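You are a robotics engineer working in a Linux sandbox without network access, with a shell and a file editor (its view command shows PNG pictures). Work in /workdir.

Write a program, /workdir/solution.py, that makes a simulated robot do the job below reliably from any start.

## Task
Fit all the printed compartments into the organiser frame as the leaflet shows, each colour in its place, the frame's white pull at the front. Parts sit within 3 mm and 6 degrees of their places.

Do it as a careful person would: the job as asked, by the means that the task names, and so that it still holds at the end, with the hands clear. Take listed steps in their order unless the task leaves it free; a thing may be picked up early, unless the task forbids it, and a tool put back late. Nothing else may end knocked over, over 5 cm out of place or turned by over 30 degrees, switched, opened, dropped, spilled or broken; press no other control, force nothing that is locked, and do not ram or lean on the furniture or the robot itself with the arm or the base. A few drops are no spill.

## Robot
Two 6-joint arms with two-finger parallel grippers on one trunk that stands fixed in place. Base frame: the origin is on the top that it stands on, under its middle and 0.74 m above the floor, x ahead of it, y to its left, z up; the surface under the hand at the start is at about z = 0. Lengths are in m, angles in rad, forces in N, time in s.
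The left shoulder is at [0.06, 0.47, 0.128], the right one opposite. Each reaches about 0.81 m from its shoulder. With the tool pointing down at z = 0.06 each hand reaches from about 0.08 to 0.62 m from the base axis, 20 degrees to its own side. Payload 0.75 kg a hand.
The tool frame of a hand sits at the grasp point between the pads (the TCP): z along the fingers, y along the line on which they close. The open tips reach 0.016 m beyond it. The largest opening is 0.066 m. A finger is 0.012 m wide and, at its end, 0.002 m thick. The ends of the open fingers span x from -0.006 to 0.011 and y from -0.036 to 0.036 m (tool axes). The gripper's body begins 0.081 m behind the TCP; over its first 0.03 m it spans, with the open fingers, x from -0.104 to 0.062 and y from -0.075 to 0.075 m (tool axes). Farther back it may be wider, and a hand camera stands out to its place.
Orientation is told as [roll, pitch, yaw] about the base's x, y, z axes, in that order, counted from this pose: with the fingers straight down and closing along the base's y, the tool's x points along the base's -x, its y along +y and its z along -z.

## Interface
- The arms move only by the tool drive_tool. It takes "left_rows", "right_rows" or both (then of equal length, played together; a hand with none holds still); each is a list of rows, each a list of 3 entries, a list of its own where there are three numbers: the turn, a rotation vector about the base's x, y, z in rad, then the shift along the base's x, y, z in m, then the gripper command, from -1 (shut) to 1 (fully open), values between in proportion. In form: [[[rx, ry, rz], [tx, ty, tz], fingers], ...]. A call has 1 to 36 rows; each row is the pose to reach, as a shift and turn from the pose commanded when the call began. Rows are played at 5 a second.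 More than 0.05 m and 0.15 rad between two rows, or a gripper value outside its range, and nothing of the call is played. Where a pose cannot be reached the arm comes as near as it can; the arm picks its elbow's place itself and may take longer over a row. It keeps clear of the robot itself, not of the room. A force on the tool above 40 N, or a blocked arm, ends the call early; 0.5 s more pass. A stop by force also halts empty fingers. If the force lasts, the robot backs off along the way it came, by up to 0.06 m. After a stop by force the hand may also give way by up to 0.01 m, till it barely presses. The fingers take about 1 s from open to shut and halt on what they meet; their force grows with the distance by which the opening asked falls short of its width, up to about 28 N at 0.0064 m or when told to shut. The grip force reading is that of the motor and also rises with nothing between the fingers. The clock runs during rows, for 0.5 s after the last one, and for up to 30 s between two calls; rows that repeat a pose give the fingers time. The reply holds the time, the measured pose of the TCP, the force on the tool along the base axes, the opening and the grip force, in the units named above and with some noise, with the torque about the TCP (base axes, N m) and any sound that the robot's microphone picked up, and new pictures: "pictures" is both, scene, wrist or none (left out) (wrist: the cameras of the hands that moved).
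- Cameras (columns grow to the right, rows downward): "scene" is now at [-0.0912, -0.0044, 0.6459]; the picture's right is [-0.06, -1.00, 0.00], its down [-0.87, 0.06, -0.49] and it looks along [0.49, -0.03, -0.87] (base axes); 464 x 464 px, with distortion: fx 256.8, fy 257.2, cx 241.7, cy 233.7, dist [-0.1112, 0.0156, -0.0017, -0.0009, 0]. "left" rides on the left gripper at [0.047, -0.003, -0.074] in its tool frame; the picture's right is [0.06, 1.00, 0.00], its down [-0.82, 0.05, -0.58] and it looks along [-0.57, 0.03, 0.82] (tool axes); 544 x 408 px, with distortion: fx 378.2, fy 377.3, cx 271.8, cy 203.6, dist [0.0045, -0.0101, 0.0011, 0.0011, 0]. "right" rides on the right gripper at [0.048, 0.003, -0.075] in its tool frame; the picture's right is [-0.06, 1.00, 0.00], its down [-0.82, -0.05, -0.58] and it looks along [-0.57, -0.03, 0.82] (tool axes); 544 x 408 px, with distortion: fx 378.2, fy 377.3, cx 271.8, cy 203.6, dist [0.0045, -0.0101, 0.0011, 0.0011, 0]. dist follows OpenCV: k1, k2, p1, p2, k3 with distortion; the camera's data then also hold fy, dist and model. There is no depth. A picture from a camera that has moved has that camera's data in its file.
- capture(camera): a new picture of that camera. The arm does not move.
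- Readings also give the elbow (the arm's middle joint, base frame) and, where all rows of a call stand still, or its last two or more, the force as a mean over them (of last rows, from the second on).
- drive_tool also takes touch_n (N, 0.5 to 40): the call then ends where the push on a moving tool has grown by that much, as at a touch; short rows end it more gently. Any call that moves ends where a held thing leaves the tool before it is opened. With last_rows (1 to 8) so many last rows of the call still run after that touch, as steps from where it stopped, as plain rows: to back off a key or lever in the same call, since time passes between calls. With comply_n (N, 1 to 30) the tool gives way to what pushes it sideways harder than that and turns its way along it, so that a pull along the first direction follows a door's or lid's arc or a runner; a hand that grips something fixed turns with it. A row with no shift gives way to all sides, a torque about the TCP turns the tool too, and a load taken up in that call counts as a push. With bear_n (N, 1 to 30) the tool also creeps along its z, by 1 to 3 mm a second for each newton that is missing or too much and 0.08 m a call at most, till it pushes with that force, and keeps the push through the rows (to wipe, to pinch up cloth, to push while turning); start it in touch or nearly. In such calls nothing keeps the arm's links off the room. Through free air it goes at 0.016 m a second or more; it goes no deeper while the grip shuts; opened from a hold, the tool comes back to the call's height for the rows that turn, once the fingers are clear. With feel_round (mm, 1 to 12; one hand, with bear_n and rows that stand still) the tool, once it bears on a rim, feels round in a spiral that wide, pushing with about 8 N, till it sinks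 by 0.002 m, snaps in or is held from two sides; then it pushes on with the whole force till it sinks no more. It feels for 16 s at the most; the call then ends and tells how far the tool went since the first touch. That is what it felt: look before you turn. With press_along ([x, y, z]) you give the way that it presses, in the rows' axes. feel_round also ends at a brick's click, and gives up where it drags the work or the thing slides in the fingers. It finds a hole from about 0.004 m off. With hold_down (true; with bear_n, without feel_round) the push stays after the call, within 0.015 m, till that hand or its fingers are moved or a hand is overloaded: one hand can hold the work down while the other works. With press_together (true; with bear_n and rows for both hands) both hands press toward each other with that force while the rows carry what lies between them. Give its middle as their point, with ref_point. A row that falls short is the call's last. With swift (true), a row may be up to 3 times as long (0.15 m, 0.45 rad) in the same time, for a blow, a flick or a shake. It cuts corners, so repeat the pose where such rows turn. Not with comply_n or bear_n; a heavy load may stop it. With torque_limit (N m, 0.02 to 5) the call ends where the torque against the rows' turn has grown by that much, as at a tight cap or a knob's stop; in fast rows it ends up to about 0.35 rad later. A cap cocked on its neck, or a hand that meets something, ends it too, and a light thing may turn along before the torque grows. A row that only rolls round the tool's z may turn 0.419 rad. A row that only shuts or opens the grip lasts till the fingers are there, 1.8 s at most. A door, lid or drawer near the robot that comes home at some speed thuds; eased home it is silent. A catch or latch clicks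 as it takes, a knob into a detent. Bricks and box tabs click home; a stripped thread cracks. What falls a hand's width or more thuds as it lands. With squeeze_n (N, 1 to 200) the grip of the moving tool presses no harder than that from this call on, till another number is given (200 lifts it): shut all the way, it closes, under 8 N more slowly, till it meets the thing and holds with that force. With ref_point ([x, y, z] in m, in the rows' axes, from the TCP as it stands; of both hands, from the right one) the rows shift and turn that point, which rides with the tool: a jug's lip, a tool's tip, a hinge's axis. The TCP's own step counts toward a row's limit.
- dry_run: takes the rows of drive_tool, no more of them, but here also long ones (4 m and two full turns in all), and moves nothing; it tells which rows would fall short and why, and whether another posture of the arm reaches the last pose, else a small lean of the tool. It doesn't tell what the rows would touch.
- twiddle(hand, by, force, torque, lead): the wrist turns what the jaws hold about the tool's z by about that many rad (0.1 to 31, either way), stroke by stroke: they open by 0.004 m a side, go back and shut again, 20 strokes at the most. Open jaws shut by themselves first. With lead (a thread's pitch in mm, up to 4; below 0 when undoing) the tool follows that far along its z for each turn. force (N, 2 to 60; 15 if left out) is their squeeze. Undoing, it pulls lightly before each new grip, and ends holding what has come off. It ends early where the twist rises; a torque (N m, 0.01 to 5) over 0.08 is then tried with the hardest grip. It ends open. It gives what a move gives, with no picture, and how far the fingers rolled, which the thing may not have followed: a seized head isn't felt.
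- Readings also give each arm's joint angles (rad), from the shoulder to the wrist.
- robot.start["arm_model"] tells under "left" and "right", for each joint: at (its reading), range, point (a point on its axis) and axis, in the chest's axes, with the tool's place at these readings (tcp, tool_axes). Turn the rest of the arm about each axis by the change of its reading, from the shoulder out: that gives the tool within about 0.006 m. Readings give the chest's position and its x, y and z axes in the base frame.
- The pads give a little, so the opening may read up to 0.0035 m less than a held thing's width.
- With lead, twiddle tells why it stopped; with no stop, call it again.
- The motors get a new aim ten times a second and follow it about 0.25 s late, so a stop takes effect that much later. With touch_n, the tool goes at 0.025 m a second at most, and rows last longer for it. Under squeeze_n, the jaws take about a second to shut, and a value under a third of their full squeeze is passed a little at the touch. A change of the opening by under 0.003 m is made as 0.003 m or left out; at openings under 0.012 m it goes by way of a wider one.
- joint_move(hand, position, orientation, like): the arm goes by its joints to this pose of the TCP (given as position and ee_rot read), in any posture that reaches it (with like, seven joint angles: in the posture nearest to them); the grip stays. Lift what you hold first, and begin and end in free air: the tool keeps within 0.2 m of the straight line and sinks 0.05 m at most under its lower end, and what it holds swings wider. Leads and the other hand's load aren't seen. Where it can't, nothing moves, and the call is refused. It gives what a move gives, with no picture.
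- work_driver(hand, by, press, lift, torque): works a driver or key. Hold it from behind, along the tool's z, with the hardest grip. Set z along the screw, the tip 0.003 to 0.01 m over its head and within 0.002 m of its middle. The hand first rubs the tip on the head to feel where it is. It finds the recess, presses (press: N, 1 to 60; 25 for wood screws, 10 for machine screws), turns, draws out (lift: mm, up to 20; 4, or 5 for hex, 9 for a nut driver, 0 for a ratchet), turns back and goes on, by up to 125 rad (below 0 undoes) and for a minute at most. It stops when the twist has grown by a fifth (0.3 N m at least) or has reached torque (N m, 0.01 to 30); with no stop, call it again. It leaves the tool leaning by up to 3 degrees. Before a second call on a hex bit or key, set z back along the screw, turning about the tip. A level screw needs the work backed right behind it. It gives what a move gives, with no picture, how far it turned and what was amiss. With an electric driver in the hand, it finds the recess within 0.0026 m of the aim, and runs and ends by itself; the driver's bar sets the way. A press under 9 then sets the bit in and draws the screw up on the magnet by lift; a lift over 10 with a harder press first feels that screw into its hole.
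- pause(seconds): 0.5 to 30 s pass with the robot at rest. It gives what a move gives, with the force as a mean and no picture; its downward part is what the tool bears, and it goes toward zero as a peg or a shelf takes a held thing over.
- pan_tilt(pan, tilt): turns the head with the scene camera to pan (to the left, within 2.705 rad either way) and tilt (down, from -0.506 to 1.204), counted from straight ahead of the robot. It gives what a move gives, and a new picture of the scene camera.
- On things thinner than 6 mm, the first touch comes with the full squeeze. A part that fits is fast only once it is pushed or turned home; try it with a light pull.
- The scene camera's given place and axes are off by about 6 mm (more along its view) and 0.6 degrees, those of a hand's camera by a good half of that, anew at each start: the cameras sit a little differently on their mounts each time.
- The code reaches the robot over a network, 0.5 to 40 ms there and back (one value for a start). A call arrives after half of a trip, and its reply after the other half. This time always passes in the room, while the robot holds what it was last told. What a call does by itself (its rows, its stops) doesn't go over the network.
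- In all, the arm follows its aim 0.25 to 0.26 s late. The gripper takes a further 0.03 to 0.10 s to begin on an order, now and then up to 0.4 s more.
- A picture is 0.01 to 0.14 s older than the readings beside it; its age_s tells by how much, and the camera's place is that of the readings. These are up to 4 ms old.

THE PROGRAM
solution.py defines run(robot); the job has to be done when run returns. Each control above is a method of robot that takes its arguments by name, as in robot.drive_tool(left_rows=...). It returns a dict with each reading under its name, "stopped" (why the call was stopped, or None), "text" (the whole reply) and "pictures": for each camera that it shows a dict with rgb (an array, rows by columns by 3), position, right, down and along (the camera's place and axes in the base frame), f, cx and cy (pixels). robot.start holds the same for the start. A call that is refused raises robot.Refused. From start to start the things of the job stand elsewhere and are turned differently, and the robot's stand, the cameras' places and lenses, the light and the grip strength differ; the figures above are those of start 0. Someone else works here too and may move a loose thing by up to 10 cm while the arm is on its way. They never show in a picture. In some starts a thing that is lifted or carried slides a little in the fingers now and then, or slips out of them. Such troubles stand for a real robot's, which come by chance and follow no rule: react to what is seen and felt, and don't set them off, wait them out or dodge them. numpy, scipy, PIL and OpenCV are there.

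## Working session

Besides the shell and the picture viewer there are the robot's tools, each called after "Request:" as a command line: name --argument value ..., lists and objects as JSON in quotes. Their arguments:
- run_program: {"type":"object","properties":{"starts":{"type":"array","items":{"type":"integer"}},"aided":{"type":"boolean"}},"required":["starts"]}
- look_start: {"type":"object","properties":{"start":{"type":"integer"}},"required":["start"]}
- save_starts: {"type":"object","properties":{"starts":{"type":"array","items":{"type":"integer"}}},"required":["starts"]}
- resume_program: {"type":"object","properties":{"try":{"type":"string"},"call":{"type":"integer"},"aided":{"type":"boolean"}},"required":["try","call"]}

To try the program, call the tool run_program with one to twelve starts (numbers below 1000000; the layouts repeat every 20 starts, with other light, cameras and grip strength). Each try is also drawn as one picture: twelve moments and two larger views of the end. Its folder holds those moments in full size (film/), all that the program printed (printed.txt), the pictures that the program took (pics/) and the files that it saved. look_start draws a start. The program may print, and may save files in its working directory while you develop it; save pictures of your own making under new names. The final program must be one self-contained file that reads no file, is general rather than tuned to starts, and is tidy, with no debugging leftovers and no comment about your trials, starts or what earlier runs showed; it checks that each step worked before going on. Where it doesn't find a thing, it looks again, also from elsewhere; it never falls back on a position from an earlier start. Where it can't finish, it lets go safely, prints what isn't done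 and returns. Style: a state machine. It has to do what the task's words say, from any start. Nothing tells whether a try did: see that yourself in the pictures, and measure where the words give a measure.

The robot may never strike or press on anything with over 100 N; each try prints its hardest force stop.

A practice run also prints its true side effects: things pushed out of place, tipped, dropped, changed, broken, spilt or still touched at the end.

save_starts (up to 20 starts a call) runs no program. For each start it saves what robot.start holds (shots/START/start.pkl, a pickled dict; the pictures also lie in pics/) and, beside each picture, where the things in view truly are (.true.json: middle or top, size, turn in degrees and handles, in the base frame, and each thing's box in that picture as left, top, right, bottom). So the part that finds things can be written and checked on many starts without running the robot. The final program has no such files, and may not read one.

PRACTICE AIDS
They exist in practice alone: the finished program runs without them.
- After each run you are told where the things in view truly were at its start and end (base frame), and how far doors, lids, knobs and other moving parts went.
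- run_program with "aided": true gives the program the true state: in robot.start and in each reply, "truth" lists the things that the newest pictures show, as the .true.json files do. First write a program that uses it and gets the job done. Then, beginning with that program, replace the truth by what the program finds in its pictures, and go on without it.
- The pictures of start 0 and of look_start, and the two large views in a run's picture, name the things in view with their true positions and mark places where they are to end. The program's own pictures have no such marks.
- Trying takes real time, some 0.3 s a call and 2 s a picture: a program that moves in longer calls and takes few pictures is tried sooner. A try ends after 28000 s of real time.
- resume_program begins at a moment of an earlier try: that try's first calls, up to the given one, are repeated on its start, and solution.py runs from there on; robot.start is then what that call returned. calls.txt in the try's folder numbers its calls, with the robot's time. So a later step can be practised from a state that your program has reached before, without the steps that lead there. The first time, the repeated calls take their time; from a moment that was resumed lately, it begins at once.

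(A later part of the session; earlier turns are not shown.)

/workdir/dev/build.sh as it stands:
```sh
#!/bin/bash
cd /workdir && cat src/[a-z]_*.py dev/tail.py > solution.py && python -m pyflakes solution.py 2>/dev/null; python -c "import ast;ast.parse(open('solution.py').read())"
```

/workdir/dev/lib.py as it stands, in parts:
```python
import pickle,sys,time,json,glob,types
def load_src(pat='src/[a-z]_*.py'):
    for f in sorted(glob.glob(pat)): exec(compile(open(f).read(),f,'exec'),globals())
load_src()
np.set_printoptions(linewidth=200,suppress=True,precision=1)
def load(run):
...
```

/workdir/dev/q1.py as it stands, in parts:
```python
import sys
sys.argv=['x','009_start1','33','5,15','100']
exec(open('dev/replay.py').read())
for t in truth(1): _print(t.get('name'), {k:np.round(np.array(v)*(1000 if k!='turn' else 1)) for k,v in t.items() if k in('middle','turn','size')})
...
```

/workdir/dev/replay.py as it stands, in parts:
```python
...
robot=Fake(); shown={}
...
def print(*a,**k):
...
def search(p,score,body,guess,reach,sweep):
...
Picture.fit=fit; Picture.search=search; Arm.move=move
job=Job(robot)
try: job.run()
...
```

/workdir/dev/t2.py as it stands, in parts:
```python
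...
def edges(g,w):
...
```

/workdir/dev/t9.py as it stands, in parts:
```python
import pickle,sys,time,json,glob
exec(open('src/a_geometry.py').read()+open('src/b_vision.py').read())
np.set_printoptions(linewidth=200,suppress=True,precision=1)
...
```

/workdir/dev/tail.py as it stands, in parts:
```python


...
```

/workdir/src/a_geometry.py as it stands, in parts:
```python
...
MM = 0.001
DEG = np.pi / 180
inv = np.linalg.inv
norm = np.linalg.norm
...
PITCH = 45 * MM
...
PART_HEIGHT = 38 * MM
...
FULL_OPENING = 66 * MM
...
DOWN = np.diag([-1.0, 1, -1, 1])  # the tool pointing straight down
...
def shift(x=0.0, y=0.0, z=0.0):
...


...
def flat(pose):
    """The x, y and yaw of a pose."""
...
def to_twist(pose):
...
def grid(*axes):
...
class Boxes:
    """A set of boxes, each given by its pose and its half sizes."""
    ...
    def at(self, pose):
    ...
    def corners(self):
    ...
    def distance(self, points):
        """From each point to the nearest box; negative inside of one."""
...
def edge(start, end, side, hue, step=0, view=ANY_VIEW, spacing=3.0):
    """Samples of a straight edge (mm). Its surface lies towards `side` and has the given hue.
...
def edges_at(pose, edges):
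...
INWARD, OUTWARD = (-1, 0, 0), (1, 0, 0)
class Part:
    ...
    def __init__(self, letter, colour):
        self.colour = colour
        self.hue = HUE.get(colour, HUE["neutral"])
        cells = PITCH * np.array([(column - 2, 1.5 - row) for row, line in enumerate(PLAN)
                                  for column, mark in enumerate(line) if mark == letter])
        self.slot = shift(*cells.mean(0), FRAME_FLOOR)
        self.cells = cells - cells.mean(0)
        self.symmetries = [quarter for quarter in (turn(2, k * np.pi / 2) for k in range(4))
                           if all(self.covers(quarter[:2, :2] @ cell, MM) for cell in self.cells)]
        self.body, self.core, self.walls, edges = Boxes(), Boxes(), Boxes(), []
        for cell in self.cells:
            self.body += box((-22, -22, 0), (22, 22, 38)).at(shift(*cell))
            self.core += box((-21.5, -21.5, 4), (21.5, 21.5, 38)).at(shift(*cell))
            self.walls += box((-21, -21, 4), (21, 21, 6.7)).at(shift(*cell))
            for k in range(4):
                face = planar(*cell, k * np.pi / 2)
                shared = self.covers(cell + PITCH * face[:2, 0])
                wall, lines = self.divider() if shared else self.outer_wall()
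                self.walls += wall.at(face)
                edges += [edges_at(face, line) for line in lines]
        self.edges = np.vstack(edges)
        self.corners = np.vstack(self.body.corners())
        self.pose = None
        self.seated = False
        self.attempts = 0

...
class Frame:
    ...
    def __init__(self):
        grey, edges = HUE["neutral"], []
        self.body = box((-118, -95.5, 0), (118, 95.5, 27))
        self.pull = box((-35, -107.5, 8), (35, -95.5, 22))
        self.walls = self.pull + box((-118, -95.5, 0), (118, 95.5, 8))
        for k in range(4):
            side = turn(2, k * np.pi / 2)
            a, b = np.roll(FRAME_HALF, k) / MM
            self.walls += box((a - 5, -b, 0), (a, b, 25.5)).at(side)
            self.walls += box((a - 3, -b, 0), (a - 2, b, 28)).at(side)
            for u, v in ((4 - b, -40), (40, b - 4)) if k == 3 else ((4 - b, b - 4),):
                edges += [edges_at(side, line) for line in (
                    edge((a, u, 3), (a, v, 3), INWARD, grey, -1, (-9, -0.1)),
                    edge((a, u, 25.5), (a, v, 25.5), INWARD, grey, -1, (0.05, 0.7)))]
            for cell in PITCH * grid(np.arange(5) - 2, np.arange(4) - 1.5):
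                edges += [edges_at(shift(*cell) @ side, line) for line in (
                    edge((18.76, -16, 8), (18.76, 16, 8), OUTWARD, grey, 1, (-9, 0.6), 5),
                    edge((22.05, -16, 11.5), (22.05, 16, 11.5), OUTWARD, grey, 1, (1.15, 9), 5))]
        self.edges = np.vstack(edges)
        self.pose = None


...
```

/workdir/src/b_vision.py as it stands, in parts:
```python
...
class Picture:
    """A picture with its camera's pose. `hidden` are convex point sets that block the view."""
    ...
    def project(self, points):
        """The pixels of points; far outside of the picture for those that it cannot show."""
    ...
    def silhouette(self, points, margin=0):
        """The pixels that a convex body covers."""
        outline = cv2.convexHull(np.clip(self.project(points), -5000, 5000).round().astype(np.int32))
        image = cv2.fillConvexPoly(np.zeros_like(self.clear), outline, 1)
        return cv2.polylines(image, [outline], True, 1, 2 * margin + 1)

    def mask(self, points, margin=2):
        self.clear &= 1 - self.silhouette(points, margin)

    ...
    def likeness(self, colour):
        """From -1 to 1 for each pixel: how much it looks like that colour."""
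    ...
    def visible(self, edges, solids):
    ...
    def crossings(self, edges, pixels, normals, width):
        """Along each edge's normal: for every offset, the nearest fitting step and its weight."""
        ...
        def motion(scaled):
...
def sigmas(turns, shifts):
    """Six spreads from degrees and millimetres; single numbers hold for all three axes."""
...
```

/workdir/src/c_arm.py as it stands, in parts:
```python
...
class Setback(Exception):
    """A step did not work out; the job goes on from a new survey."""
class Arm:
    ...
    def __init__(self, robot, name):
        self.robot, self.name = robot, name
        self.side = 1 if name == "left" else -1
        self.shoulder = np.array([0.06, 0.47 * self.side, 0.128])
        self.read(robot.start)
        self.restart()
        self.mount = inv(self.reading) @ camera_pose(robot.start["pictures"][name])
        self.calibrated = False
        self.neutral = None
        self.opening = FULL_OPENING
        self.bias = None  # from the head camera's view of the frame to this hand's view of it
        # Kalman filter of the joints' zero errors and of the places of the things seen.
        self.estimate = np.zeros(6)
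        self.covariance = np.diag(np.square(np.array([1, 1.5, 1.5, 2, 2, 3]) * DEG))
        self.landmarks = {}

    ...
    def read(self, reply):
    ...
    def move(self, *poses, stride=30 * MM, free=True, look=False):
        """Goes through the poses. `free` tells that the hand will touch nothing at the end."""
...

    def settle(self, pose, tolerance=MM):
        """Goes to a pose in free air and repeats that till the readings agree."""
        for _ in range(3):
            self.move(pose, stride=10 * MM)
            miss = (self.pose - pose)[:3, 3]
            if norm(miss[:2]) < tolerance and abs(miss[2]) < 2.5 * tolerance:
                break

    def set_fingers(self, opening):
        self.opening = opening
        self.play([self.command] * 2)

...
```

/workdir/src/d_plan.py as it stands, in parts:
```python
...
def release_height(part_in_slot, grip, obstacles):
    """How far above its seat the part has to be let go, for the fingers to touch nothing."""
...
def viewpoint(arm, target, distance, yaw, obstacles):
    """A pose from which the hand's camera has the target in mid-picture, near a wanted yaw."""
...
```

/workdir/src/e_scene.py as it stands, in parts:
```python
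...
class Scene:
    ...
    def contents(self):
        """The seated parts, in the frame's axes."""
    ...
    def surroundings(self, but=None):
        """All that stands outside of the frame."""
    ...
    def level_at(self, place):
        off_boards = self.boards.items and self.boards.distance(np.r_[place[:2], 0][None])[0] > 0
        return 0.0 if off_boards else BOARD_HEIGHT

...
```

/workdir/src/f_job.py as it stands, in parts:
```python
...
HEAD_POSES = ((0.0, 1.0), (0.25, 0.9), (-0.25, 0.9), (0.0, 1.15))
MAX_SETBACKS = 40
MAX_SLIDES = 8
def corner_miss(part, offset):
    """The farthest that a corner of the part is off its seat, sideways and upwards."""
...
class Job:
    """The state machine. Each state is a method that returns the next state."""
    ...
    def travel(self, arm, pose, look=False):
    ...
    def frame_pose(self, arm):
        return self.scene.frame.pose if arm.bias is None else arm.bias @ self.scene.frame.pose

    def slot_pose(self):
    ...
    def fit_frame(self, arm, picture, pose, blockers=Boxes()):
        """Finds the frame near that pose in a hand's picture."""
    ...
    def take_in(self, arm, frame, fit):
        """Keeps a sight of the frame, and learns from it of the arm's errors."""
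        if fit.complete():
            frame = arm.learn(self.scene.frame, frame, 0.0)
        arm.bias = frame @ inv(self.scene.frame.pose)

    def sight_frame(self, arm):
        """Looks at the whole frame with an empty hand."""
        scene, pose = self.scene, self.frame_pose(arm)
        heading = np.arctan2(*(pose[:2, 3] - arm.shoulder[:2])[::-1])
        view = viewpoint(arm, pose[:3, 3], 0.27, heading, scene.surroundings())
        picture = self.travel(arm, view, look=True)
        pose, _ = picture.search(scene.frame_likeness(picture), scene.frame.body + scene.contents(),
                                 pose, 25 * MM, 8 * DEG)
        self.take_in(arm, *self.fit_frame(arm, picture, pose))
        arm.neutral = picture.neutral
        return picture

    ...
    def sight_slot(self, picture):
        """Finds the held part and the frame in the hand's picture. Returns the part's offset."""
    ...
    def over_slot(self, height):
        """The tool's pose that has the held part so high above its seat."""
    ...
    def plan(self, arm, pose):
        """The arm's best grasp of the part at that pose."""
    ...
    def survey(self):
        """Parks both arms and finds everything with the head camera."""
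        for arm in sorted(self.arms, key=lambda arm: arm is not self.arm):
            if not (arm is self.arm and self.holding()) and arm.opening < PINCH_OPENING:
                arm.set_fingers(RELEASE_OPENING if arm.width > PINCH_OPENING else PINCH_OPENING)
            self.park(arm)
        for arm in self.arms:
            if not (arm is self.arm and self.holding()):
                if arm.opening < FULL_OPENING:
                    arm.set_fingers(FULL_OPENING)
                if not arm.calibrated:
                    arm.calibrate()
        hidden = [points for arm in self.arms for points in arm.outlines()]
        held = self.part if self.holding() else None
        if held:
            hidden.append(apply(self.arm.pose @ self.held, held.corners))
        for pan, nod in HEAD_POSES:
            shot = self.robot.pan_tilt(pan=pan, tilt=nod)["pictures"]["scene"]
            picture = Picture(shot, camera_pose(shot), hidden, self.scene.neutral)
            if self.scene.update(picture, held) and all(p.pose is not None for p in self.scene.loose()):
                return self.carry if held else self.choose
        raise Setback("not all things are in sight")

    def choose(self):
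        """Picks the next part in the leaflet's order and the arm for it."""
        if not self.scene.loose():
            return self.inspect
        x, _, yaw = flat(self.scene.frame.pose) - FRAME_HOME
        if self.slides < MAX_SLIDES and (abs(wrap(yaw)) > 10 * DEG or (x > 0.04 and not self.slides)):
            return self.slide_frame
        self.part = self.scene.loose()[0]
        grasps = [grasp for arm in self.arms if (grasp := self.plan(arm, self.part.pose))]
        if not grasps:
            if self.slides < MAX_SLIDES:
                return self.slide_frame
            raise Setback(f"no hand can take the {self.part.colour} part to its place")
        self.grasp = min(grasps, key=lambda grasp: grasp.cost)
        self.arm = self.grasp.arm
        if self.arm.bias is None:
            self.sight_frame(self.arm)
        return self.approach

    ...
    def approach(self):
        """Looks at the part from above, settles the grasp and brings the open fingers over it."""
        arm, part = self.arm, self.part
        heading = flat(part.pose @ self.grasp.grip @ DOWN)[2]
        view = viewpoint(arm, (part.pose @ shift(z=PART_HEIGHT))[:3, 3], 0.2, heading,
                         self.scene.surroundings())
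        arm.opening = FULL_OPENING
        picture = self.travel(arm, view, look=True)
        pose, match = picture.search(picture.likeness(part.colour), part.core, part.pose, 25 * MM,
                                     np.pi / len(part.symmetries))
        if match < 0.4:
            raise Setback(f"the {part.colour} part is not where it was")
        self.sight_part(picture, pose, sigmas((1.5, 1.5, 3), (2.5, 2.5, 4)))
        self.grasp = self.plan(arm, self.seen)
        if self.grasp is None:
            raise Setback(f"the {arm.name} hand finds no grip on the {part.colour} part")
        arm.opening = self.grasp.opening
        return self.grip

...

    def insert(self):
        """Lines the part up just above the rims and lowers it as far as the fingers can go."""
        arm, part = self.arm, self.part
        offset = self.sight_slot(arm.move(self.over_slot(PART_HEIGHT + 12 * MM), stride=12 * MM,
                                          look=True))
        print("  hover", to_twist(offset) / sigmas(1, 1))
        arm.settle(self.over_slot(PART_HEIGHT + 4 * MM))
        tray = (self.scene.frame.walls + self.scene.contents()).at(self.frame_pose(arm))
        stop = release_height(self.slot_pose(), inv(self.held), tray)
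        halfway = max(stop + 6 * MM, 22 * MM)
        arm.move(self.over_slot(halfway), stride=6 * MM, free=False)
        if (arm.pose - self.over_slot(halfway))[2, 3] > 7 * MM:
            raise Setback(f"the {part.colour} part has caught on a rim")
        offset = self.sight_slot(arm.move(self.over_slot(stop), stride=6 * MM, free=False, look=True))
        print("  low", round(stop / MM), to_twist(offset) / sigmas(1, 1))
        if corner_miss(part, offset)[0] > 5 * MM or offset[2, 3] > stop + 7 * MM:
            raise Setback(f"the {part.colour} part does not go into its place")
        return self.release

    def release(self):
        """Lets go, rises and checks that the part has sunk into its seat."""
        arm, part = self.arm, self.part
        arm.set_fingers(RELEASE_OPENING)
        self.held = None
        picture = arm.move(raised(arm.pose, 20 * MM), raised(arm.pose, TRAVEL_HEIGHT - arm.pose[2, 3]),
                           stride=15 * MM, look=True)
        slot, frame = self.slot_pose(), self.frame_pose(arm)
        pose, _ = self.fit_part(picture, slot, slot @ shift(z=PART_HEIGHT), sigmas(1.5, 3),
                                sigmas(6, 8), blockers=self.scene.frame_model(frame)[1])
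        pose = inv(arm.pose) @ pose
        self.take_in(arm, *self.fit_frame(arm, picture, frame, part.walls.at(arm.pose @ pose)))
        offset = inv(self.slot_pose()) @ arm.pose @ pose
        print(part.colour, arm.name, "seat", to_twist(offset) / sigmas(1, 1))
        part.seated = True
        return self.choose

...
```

View /workdir/dev/a.png

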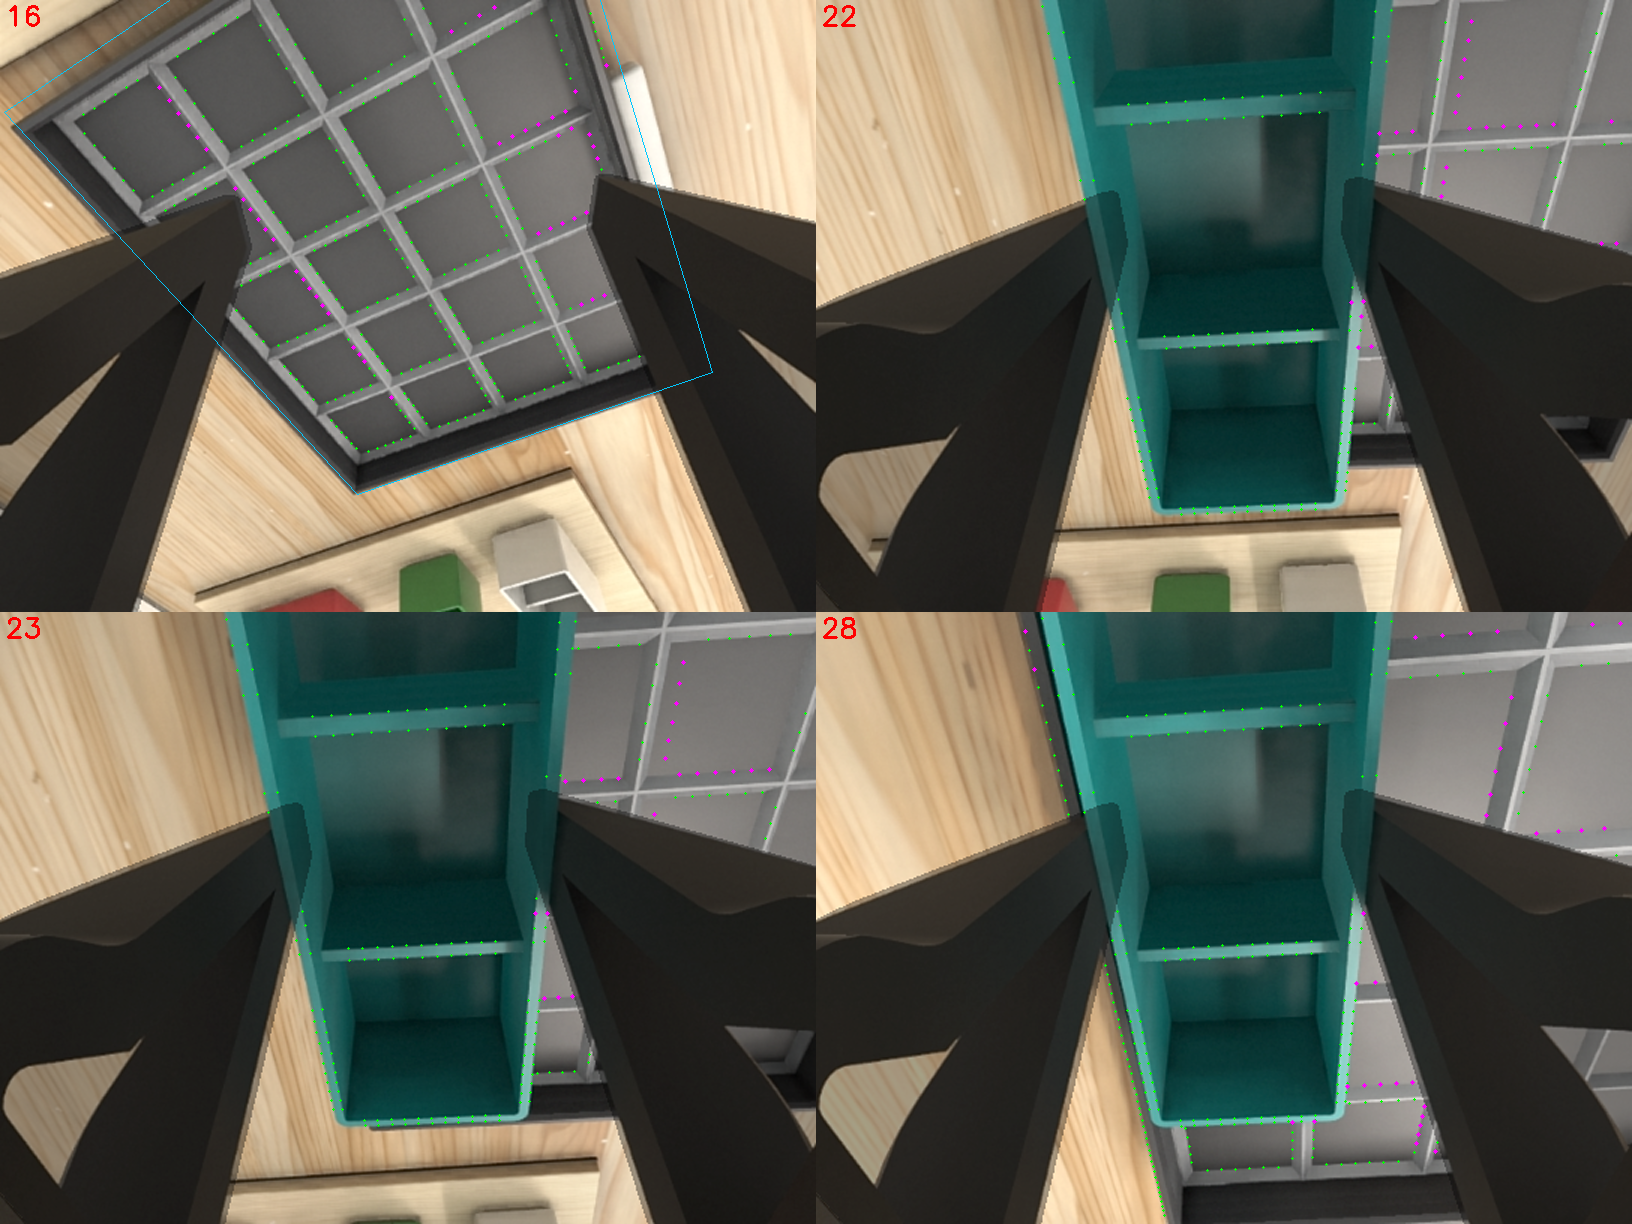

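```bash
cd /workdir; python - <<'E'
import re
p='src/a_geometry.py'; s=open(p).read()
old=s[s.index("            for u, v in ((4 - b, -40)"):s.index("        self.edges = np.vstack(edges)\n        self.pose = None\n\n\ndef finger_section")]
new='''            lines = [edge((a - 2.3, 6 - b, 28), (a - 2.3, b - 6, 28), INWARD, grey, -1, (1.2, 9)),
                     edge((a - 5, 8 - b, 11.5), (a - 5, b - 8, 11.5), INWARD, grey, 1, (0.15, 9))]
            for u, v in ((4 - b, -40), (40, b - 4)) if k == 3 else ((4 - b, b - 4),):
                lines += [edge((a, u, 3), (a, v, 3), INWARD, grey, -1, (-9, -0.1)),
                          edge((a, u, 25.5), (a, v, 25.5), INWARD, grey, -1, (0.05, 0.8))]
            edges += [edges_at(side, line) for line in lines]
            for cell in PITCH * grid(np.arange(5) - 2, np.arange(4) - 1.5):
                edges += [edges_at(shift(*cell) @ side, line) for line in (
                    edge((18.76, -16, 8), (18.76, 16, 8), OUTWARD, grey, 0, (-9, 0.6), 4),
                    edge((22.05, -16, 11.5), (22.05, 16, 11.5), OUTWARD, grey, 1, spacing=4))]
'''
s=s.replace(old,new); open(p,'w').write(s)
E
cat > dev/q3.py <<'E'
# residuals by edge type for the frame
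import sys
sys.argv=['x','009_start1','31','','100']
src=open('dev/replay.py').read().replace("job=Job(robot)","""
_f2=Picture.fit
def fit3(p,edges,solids,pivot,sigma,blockers=Boxes()):
    f=_f2(p,edges,solids,pivot,sigma,blockers)
    if sys._getframe(1).f_code.co_name in('fit_frame',):
        E=edges_at(f.motion,edges); E=np.c_[E,np.r_[job.scene.frame.edges[:,2]/MM,np.zeros(len(E)-len(job.scene.frame.edges))]+0.01*np.r_[job.scene.frame.edges[:,11]==0.15,np.zeros(len(E)-len(job.scene.frame.edges))]]
        seen=p.visible(E,solids.at(f.motion)+blockers)
        px=p.project(seen[:,:3]); n=(p.project(seen[:,:3]+1e-4*seen[:,3:6])-px)[:,::-1]*(1,-1); n/=norm(n,axis=1)[:,None]
        tw=((p.project(seen[:,:3]+1e-4*seen[:,6:9])-px)*n).sum(1); n*=np.sign(tw)[:,None]; sc=np.abs(tw)*10
        a,w=p.crossings(seen,px,n,4); a=a[:,8]; w=w[:,8]
        _print(robot.k,'sup %.2f cnt %.0f'%(f.support,f.count),to_twist(inv(pivot)@f.motion@pivot)/sigmas(1,1),'%.2f %.2f'%((f.spread[:3]/DEG).max(),(f.spread[3:]/MM).max()),end=' | ')
        for z in np.unique(seen[:,-1].round(2)):
            m=abs(seen[:,-1]-z)<.005; g=m&(w>.3)&(abs(a)<3)
            _print('z%.2f n%d hit%.0f%% %+.2fmm'%(z,m.sum(),100*g.sum()/m.sum(),np.median((a/sc)[g]) if g.any() else 0),end='; ')
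        _print()
    return f
Picture.fit=fit3
job=Job(robot)""")
exec(src)
E
python dev/q3.py
```

```text
6 sup 0.58 cnt 667 [  1.8  -2.4   2.   -7.9 -14.9  -1.5] 0.06 0.20 | z8.00 n474 hit97% +0.13mm; z11.50 n562 hit86% -0.46mm; z11.51 n104 hit100% +0.32mm; z28.00 n16 hit100% -0.52mm; 
7 sup 0.77 cnt 225 [ 0.2 -0.3  0.2 -1.2 -2.3 -1. ] 0.14 0.29 | z8.00 n128 hit100% +0.03mm; z11.50 n155 hit86% -0.17mm; z11.51 n9 hit100% +0.32mm; 
8 sup 0.79 cnt 217 [-0.  -0.2  0.  -0.4 -0.2  0.1] 0.15 0.24 | z8.00 n96 hit100% +0.01mm; z11.50 n110 hit74% -0.09mm; z11.51 n10 hit100% +0.66mm; z25.50 n47 hit100% +0.00mm; z28.00 n11 hit100% -0.64mm; 
16 sup 0.72 cnt 901 [-1.1  0.  -0.6  2.9  7.9 -0.8] 0.06 0.15 | z8.00 n497 hit98% +0.02mm; z11.50 n559 hit84% -0.50mm; z11.51 n130 hit100% +0.20mm; z25.50 n60 hit98% -0.31mm; 
22 sup 0.76 cnt 155 [-0.1  0.3  0.   0.9 -3.6  0.2] 0.24 0.72 | z8.00 n96 hit85% +0.00mm; z11.50 n100 hit96% -0.27mm; z11.51 n9 hit100% +0.12mm; 
23 sup 0.79 cnt 172 [-0.  -0.4  0.1 -0.5 -0.3  0.9] 0.14 0.40 | z8.00 n79 hit91% +0.01mm; z11.50 n96 hit93% -0.22mm; z11.51 n10 hit100% +0.25mm; z28.00 n33 hit100% -0.09mm; 
28 sup 0.77 cnt 221 [ 0.5  0.3 -0.3 -0.1 -0.2 -1.7] 0.13 0.14 | z8.00 n91 hit98% +0.11mm; z11.50 n103 hit77% -0.22mm; z11.51 n43 hit100% +0.18mm; z25.50 n51 hit96% +0.08mm; 
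30 sup 0.73 cnt 395 [-0.1 -0.2 -0.  -0.7  0.2  0.3] 0.09 0.18 | z8.00 n175 hit90% +0.10mm; z11.50 n205 hit86% -0.35mm; z11.51 n58 hit100% +0.21mm; z25.50 n62 hit100% -0.05mm; z28.00 n39 hit100% +0.25mm; 
end
[array([-0.1, -0.1, -0.2, -3.3,  0.4,  0.9]), array([-0. , -0. , -0. ,  0.3, -0.9,  2. ])] [array([-3.6, -1.1], dtype=float32), array([3.3, 0. ], dtype=float32)]
```

```bash
cd /workdir; python - <<'E'
p='src/a_geometry.py'; s=open(p).read()
s=s.replace("edge((a - 5, 8 - b, 11.5), (a - 5, b - 8, 11.5), INWARD, grey, 1, (0.15, 9))]","edge((a - 4.8, 8 - b, 11.5), (a - 4.8, b - 8, 11.5), INWARD, grey, 1, (0.15, 9))]")
s=s.replace("edge((22.05, -16, 11.5), (22.05, 16, 11.5), OUTWARD, grey, 1, spacing=4))]","edge((21.8, -16, 11.5), (21.8, 16, 11.5), OUTWARD, grey, 1, spacing=4))]")
open(p,'w').write(s)

p='src/e_scene.py'; s=open(p).read()
s=s.replace("self.boards.distance(np.r_[place[:2], 0][None])[0] > 0","self.boards.distance(np.r_[place[:2], 0][None])[0] > MM")
open(p,'w').write(s)

p='src/c_arm.py'; s=open(p).read()
s=s.replace("""        self.bias = None  # from the head camera's view of the frame to this hand's view of it
""","""        self.frame = None  # the frame's pose, as this hand last saw it
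        self.offset = np.eye(4)  # from the head camera's view of things to this hand's
""")
old=s[s.index("    def settle("):s.index("    def set_fingers")]
s=s.replace(old,"")
open(p,'w').write(s)

p='src/f_job.py'; s=open(p).read()
s=s.replace("""        return self.scene.frame.pose if arm.bias is None else arm.bias @ self.scene.frame.pose
""","""        return arm.offset @ self.scene.frame.pose if arm.frame is None else arm.frame
""")
s=s.replace("""        arm.bias = frame @ inv(self.scene.frame.pose)
""","""        arm.frame = frame
""")
s=s.replace("""                                 pose, 25 * MM, 8 * DEG)
        self.take_in(arm, *self.fit_frame(arm, picture, pose))
""","""                                 pose, 50 * MM, 8 * DEG)
        self.take_in(arm, *self.fit_frame(arm, picture, pose))
        arm.offset = shift(*(arm.frame - scene.frame.pose)[:2, 3])
""")
s=s.replace("""        for pan, nod in HEAD_POSES:
""","""        for arm in self.arms:
            arm.frame = None
        for pan, nod in HEAD_POSES:
""")
s=s.replace("if self.arm.bias is None:","if self.arm.frame is None:")
s=s.replace("if (grasp := self.plan(arm, self.part.pose))]","if (grasp := self.plan(arm, arm.offset @ self.part.pose))]")
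old=s[s.index("        heading = flat(part.pose @ self.grasp.grip"):s.index("        if match < 0.4:")]
new='''        pose = arm.offset @ part.pose
        heading = flat(pose @ self.grasp.grip @ DOWN)[2]
        view = viewpoint(arm, (pose @ shift(z=PART_HEIGHT))[:3, 3], 0.2, heading,
                         self.scene.surroundings())
        arm.opening = FULL_OPENING
        picture = self.travel(arm, view, look=True)
        for points in (self.scene.frame.body + self.scene.contents()).at(arm.frame).corners():
            picture.mask(points)
        pose, match = picture.search(picture.likeness(part.colour), part.core, pose, 70 * MM,
                                     np.pi / len(part.symmetries))
'''
s=s.replace(old,new)
old=s[s.index("    def insert(self):"):s.index("    def release(self):")]
new='''    def insert(self):
        """Lines the part up just above the rims and lowers it as far as the fingers can go."""
        arm, part = self.arm, self.part
        for _ in range(4):
            offset = self.sight_slot(arm.move(self.over_slot(PART_HEIGHT + 7 * MM), stride=10 * MM,
                                              look=True))
            print("  hover", to_twist(offset) / sigmas(1, 1))
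            if corner_miss(part, offset)[0] < 2.5 * MM:
                break
            arm.move(self.over_slot(PART_HEIGHT + 25 * MM), stride=10 * MM)
        tray = (self.scene.frame.walls + self.scene.contents()).at(arm.frame)
        stop = release_height(self.slot_pose(), inv(self.held), tray)
        halfway = max(stop + 6 * MM, 22 * MM)
        arm.move(self.over_slot(halfway), stride=6 * MM, free=False)
        if (arm.pose - self.over_slot(halfway))[2, 3] > 7 * MM:
            raise Setback(f"the {part.colour} part has caught on a rim")
        goal = stop if stop else -3 * MM
        for _ in range(3):
            offset = self.sight_slot(arm.move(self.over_slot(goal), stride=6 * MM, free=False, look=True))
            print("  low", round(stop / MM), to_twist(offset) / sigmas(1, 1))
            if corner_miss(part, offset)[0] < 2.5 * MM and offset[2, 3] < stop + 5 * MM:
                return self.release
            arm.move(self.over_slot(stop + 8 * MM), stride=6 * MM, free=False)
        raise Setback(f"the {part.colour} part does not go into its place")

'''
s=s.replace(old,new)
s=s.replace("MAX_SETBACKS = 40","MAX_SETBACKS = 5")
open(p,'w').write(s)
E
dev/build.sh
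```

```text
(no output)
```

Request:
run_program --starts '[1]'

```text
start 1: the program ran to its end; ended at 188 s after 76 calls; force stops 0; side effects: none; picture: runs/010_start1/film.png
truly, at the start (base frame, m): organiser frame middle [0.367, 0.076, 0.014], turned -92.0 degrees; corner compartment middle [0.458, 0.425, 0.028], turned 3.0 degrees; long compartment middle [0.494, -0.236, 0.028], turned -93.0 degrees; square compartment middle [0.289, -0.139, 0.028], turned -85.0 degrees; double compartment middle [0.474, 0.284, 0.028], turned -87.0 degrees; double compartment middle [0.392, -0.175, 0.028], turned -3.0 degrees; double compartment middle [0.284, 0.295, 0.028], turned 3.0 degrees; square compartment middle [0.357, 0.281, 0.028], turned 180.0 degrees; square compartment middle [0.275, -0.244, 0.028], turned 30.0 degrees; corner compartment middle [0.386, -0.292, 0.028], turned -93.0 degrees; square compartment middle [0.278, 0.435, 0.028], turned -83.0 degrees; square compartment middle [0.357, 0.389, 0.028], turned -77.0 degrees; parts board middle [0.389, -0.23, 0.005], turned -93.0 degrees; parts board middle [0.386, 0.36, 0.005], turned -87.0 degrees; leaflet middle [0.673, 0.082, 0.133], turned -90.0 degrees
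truly, at the end (base frame, m): organiser frame middle [0.254, 0.035, 0.014], turned -90.0 degrees; corner compartment middle [0.305, 0.104, 0.027], turned -90.0 degrees; long compartment middle [0.327, -0.01, 0.027], turned -90.0 degrees; square compartment middle [0.289, -0.139, 0.028], turned -85.0 degrees; double compartment middle [0.474, 0.284, 0.028], turned -87.0 degrees; double compartment middle [0.283, -0.032, 0.027], turned 90.0 degrees; double compartment middle [0.284, 0.295, 0.028], turned 3.0 degrees; square compartment middle [0.357, 0.281, 0.028], turned 180.0 degrees; square compartment middle [0.275, -0.244, 0.028], turned 30.0 degrees; corner compartment middle [0.386, -0.292, 0.028], turned -93.0 degrees; square compartment middle [0.278, 0.435, 0.028], turned -83.0 degrees; square compartment middle [0.357, 0.389, 0.028], turned -77.0 degrees; parts board middle [0.386, 0.36, 0.005], turned -87.0 degrees; leaflet middle [0.673, 0.082, 0.133], turned -90.0 degrees; parts board middle [0.389, -0.23, 0.005], turned -93.0 degrees
  hover [ 0.3 -0.1 -0.2 -1.7 -2.3 41.7]
  hover [-0.1 -0.2  0.1 -0.4  0.4 41.1]
  low 0 [-0.6  0.3  0.2 -0.8  1.3  2.2]
teal right seat [ 0.3 -0.2  0.1 -0.2  0.4 -0.6]
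  hover [ 0.4 -0.  -0.1 -0.3  1.8 45.1]
  low 0 [-0.1 -0.4  0.3 -1.6  0.3  0.4]
orange left seat [-0.4 -0.2  0.2 -0.7  0.2 -0.1]
grip: the blue part is not where it was
  hover [-0.   0.2 -0.4  0.1 -2.3 44.4]
  hover [ 0.  -0.4 -0.  -0.7  1.1 47. ]
  low 16 [-0.2  0.2 -0.  -0.3 -0.9 16.2]
blue right seat [ 0.1 -0.1 -0.   0.7 -0.5 -0.6]
approach: the red part is not where it was
approach: the red part is not where it was
approach: the red part is not where it was
approach: the red part is not where it was
real 312 s
```

```bash
cd /workdir; python dev/replay.py 010_start1 62 43,44,45,59 41 2>&1 | tail -60
```

```text
[41] release l at [322.  82. 102.] err [-0.1  0.1  0.2  1.1  2.   1.9] w53.7
   [41] fit fit_part n308 sup 0.95 cnt 119 [-0.4 -0.4  0.2 -1.9  0.6 -0. ] spread 0.48 0.24
   [41] fit fit_frame n2616 sup 0.73 cnt 375 [-0.1  0.  -0.   0.2  1.2  0.1] spread 0.06 0.13
orange left seat [-0.4 -0.2  0.2 -0.7  0.2 -0.1]
[42] park l at [271. 459. 207.] err [ 1.2 -0.3  0.3  1.2 -0.8  6.5] w53.7
[43] travel r at [ 343. -171.  136.] err [-0.7  0.1 -0.2  0.6 -0.6 -5.5] w65.8
   [43] search 0.89 [-2.  4.  5.]
   [43] fit fit_part n220 sup 0.96 cnt 148 [ 0.   0.2  0.3  0.8 -0.4 -0.8] spread 0.67 0.26
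[44] grip r at [ 400. -177.   75.] err [ 0.1 -0.1 -0.1  0.3 -2.1 -2. ] w65.8
   [44] fit fit_part n220 sup 0.41 cnt 52 [-0.  -0.6  1.1  1.4 -5.3 -0.4] spread 1.43 0.63
   [44] fit fit_part n220 sup 0.41 cnt 52 [-0.  -1.2  1.3  1.3 -5.3 -0.6] spread 1.46 0.65
grip: the blue part is not where it was
[45] park r at [ 267. -458.  207.] err [ 0.8  0.  -0.1 -2.5  1.9  7.2] w65.8
   [47] fit update n2924 sup 0.53 cnt 784 [ 0.   0.  -0.7 -5.1 -7.5  0. ] spread 0.10 0.66
[48] travel r at [230. -52. 147.] err [-0.6  0.1  0.2  3.5 -3.8 -7.6] w65.8
   [48] search 0.76 [ 0.  -1.7  1. ]
   [48] fit fit_frame n2924 sup 0.72 cnt 876 [ 0.   0.4 -0.7  1.9  1.  -0.9] spread 0.06 0.17
[49] travel r at [ 395. -176.  142.] err [-0.9 -0.2 -0.1  1.3  0.3  0.4] w65.8
   [49] search 0.91 [0. 4. 7.]
   [49] fit fit_part n220 sup 0.95 cnt 147 [ 0.1  0.2  0.4  0.  -0.5 -0.8] spread 0.67 0.28
[50] grip r at [ 449. -183.   76.] err [ 0.3  0.  -0.  -2.5 -1.1 -1.7] w65.8
   [50] fit fit_part n220 sup 0.98 cnt 123 [-0.2 -0.3 -0.1 -0.5  0.3 -0.4] spread 0.50 0.14
[51] grip r at [ 451. -180.   49.] err [ 0.   0.1 -0.1  0.1  1.3  0.1] w65.8
[53] travel r at [286. -27. 118.] err [-0.3  1.7  0.3 -1.1  2.  -1.4] w42.5
   [53] fit fit_part n220 sup 0.91 cnt 109 [-0.1 -0.  -0.2 -0.5 -0.2 -0.8] spread 0.36 0.08
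   [53] fit fit_frame n2924 sup 0.71 cnt 301 [ 0.3 -0.5 -0.3 -1.8 -0.6  0.7] spread 0.08 0.18
[54] insert r at [288. -30.  91.] err [-0.1 -0.  -0.3  2.5  0.5 -1. ] w42.5
   [54] fit fit_part n220 sup 0.91 cnt 108 [-0.  0. -0.  0.  0. -0.] spread 0.38 0.08
   [54] fit fit_frame n2924 sup 0.71 cnt 311 [ 0.   0.1  0.1  0.3  0.2 -0.4] spread 0.06 0.12
  hover [-0.   0.2 -0.4  0.1 -2.3 44.4]
[55] insert r at [285. -30. 110.] err [-0.1 -0.1  0.3 -0.2  0.2  0.3] w42.5
[56] insert r at [285. -31.  94.] err [ 0.4  0.   0.  -1.  -1.1  2.2] w42.5
   [56] fit fit_part n220 sup 0.92 cnt 109 [ 0. -0.  0. -0. -0.  0.] spread 0.36 0.08
   [56] fit fit_frame n2924 sup 0.73 cnt 304 [-0.  -0.   0.  -0.  -0.1  0.2] spread 0.06 0.13
  hover [ 0.  -0.4 -0.  -0.7  1.1 47. ]
[57] insert r at [286. -31.  69.] err [-0.1 -0.2 -0.   0.7 -0.9  0.1] w42.5
[58] insert r at [287. -30.  63.] err [-0.1 -0.2 -0.   1.  -0.2  0.1] w42.5
   [58] fit fit_part n220 sup 0.82 cnt 98 [ 0.   0.1  0.  -0.  -0.   0. ] spread 0.36 0.09
   [58] fit fit_frame n2924 sup 0.72 cnt 271 [-0.   0.  -0.1  0.3  0.1 -0.1] spread 0.06 0.09
  low 16 [-0.2  0.2 -0.  -0.3 -0.9 16.2]
[60] release r at [288. -31.  99.] err [-0.4 -0.1 -0.1  1.1 -0.1 -1.3] w53.5
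   [60] fit fit_part n220 sup 0.95 cnt 116 [ 0.3 -0.1  0.   0.5 -0.7 -0.7] spread 0.69 0.21
   [60] fit fit_frame n2924 sup 0.77 cnt 574 [ 0.   0.2  0.   0.3 -0.1 -0.1] spread 0.05 0.09
blue right seat [ 0.1 -0.1 -0.   0.7 -0.5 -0.6]
[61] park r at [ 267. -458.  211.] err [-0.9 -0.8  0.  -2.8  2.2 10.9] w53.5
[62] travel l at [217. 115. 150.] err [ 0.6  0.3 -0.1 -1.3 -0.4 -4.5] w65.8
   [62] search 0.78 [-1.7 -4.7 -2. ]
   [62] fit fit_frame n3144 sup 0.72 cnt 855 [ 0.1  0.1  0.4 -1.3  2.9  0.8] spread 0.06 0.15
end
[array([ 0. , -0. , -0.4, -3.3,  0.7,  0.5]), array([-0.1,  0.2, -0.4,  0.2, -0.7,  2.2])] [array([-3.6, -1.2], dtype=float32), array([3.3, 0. ], dtype=float32)]
```

View /workdir/dev/a.png

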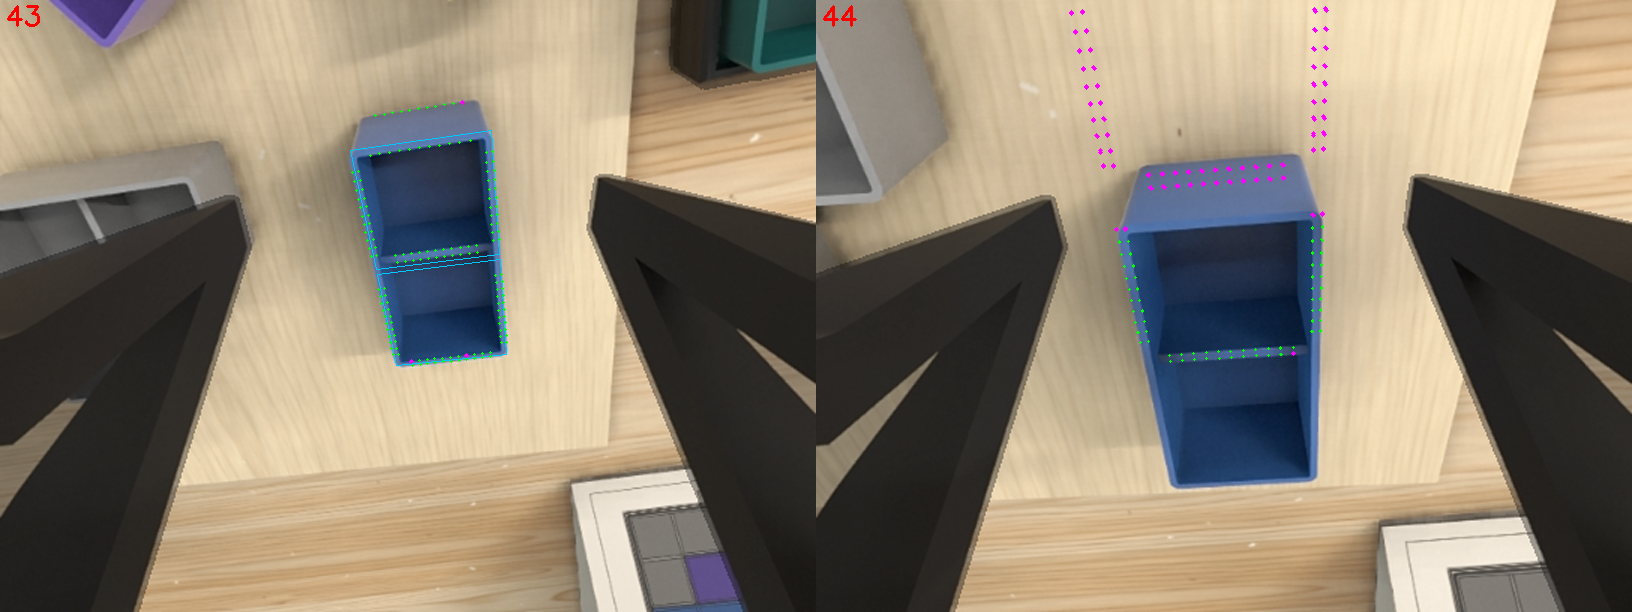

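```bash
cd /workdir; python dev/replay.py 010_start1 67 63,65 63 2>&1 | tail -30
```

```text
[63] travel l at [415. 277. 140.] err [ 1.4 -0.3  0.3 -0.5  2.4 -1.8] w65.8
   [63] search -0.11 [-101.2 -101.2   -9. ]
approach: the red part is not where it was
[64] park l at [271. 456. 208.] err [-1.3 -0.5  0.   1.4 -3.8  8. ] w65.8
   [66] fit update n3144 sup 0.51 cnt 744 [-0.   0.  -0.8 -2.8 -5.3 -0. ] spread 0.10 0.67
[67] travel l at [216. 115. 148.] err [ 0.7  0.3 -0.3  0.7  1.  -6.2] w65.8
   [67] search 0.77 [ 0.  -4.7 -1. ]
   [67] fit fit_frame n3144 sup 0.72 cnt 846 [ 0.1  0.1 -0.5  1.1  4.7  0.7] spread 0.06 0.15
end
[array([ 0. , -0.1, -0.4, -3.3,  0.7,  0.5]), array([-0.1,  0.2, -0.4,  0.2, -0.7,  2.2])] [array([-3.6, -1.2], dtype=float32), array([3.3, 0. ], dtype=float32)]
```

View /workdir/dev/a.png

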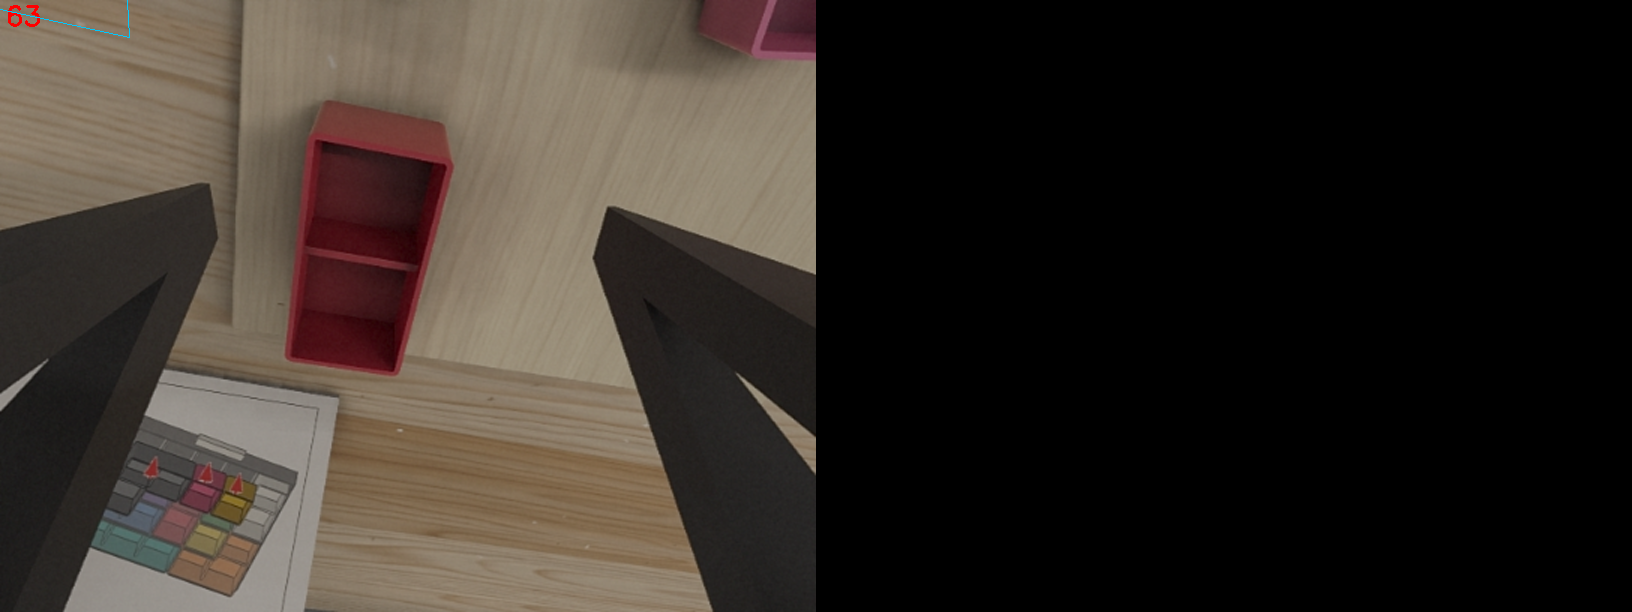

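```bash
cd /workdir; python - <<'E'
p='src/b_vision.py'; s=open(p).read()
old=s[s.index("        outline = cv2.convexHull(np.clip("):s.index("    def mask(self")]
new='''        image = np.zeros_like(self.clear)
        depth = (points - self.pose[:3, 3]) @ self.pose[:3, 2] - 20 * MM
        ahead, behind = np.flatnonzero(depth > 0), np.flatnonzero(depth <= 0)
        if not len(ahead):
            return image
        a, b = grid(ahead, behind).T
        cuts = points[a] + (points[b] - points[a]) * (depth[a] / (depth[a] - depth[b]))[:, None]
        pixels = self.project(np.vstack([points[ahead], cuts]))
        outline = cv2.convexHull(np.clip(pixels, -3e4, 3e4).round().astype(np.int32))
        return cv2.polylines(cv2.fillConvexPoly(image, outline, 1), [outline], True, 1, 2 * margin + 1)

'''
s=s.replace(old,new); open(p,'w').write(s)
E
dev/build.sh; python dev/replay.py 010_start1 63 "" 63 2>&1 | tail -5
```

```text
[63] travel l at [415. 277. 140.] err [ 1.4 -0.3  0.3 -0.5  2.4 -1.8] w65.8
   [63] search 0.92 [ 2.5 -7.7 -8. ]
   [63] fit fit_part n220 sup 0.97 cnt 149 [ 0.2  0.4  0.2  0.4 -1.   0.5] spread 0.63 0.24
end
[array([ 0. , -0. , -0.4, -3.3,  0.7,  0.5]), array([-0.1,  0.2, -0.4,  0.2, -0.7,  2.2])] [array([-3.6, -1.2], dtype=float32), array([3.3, 0. ], dtype=float32)]
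```

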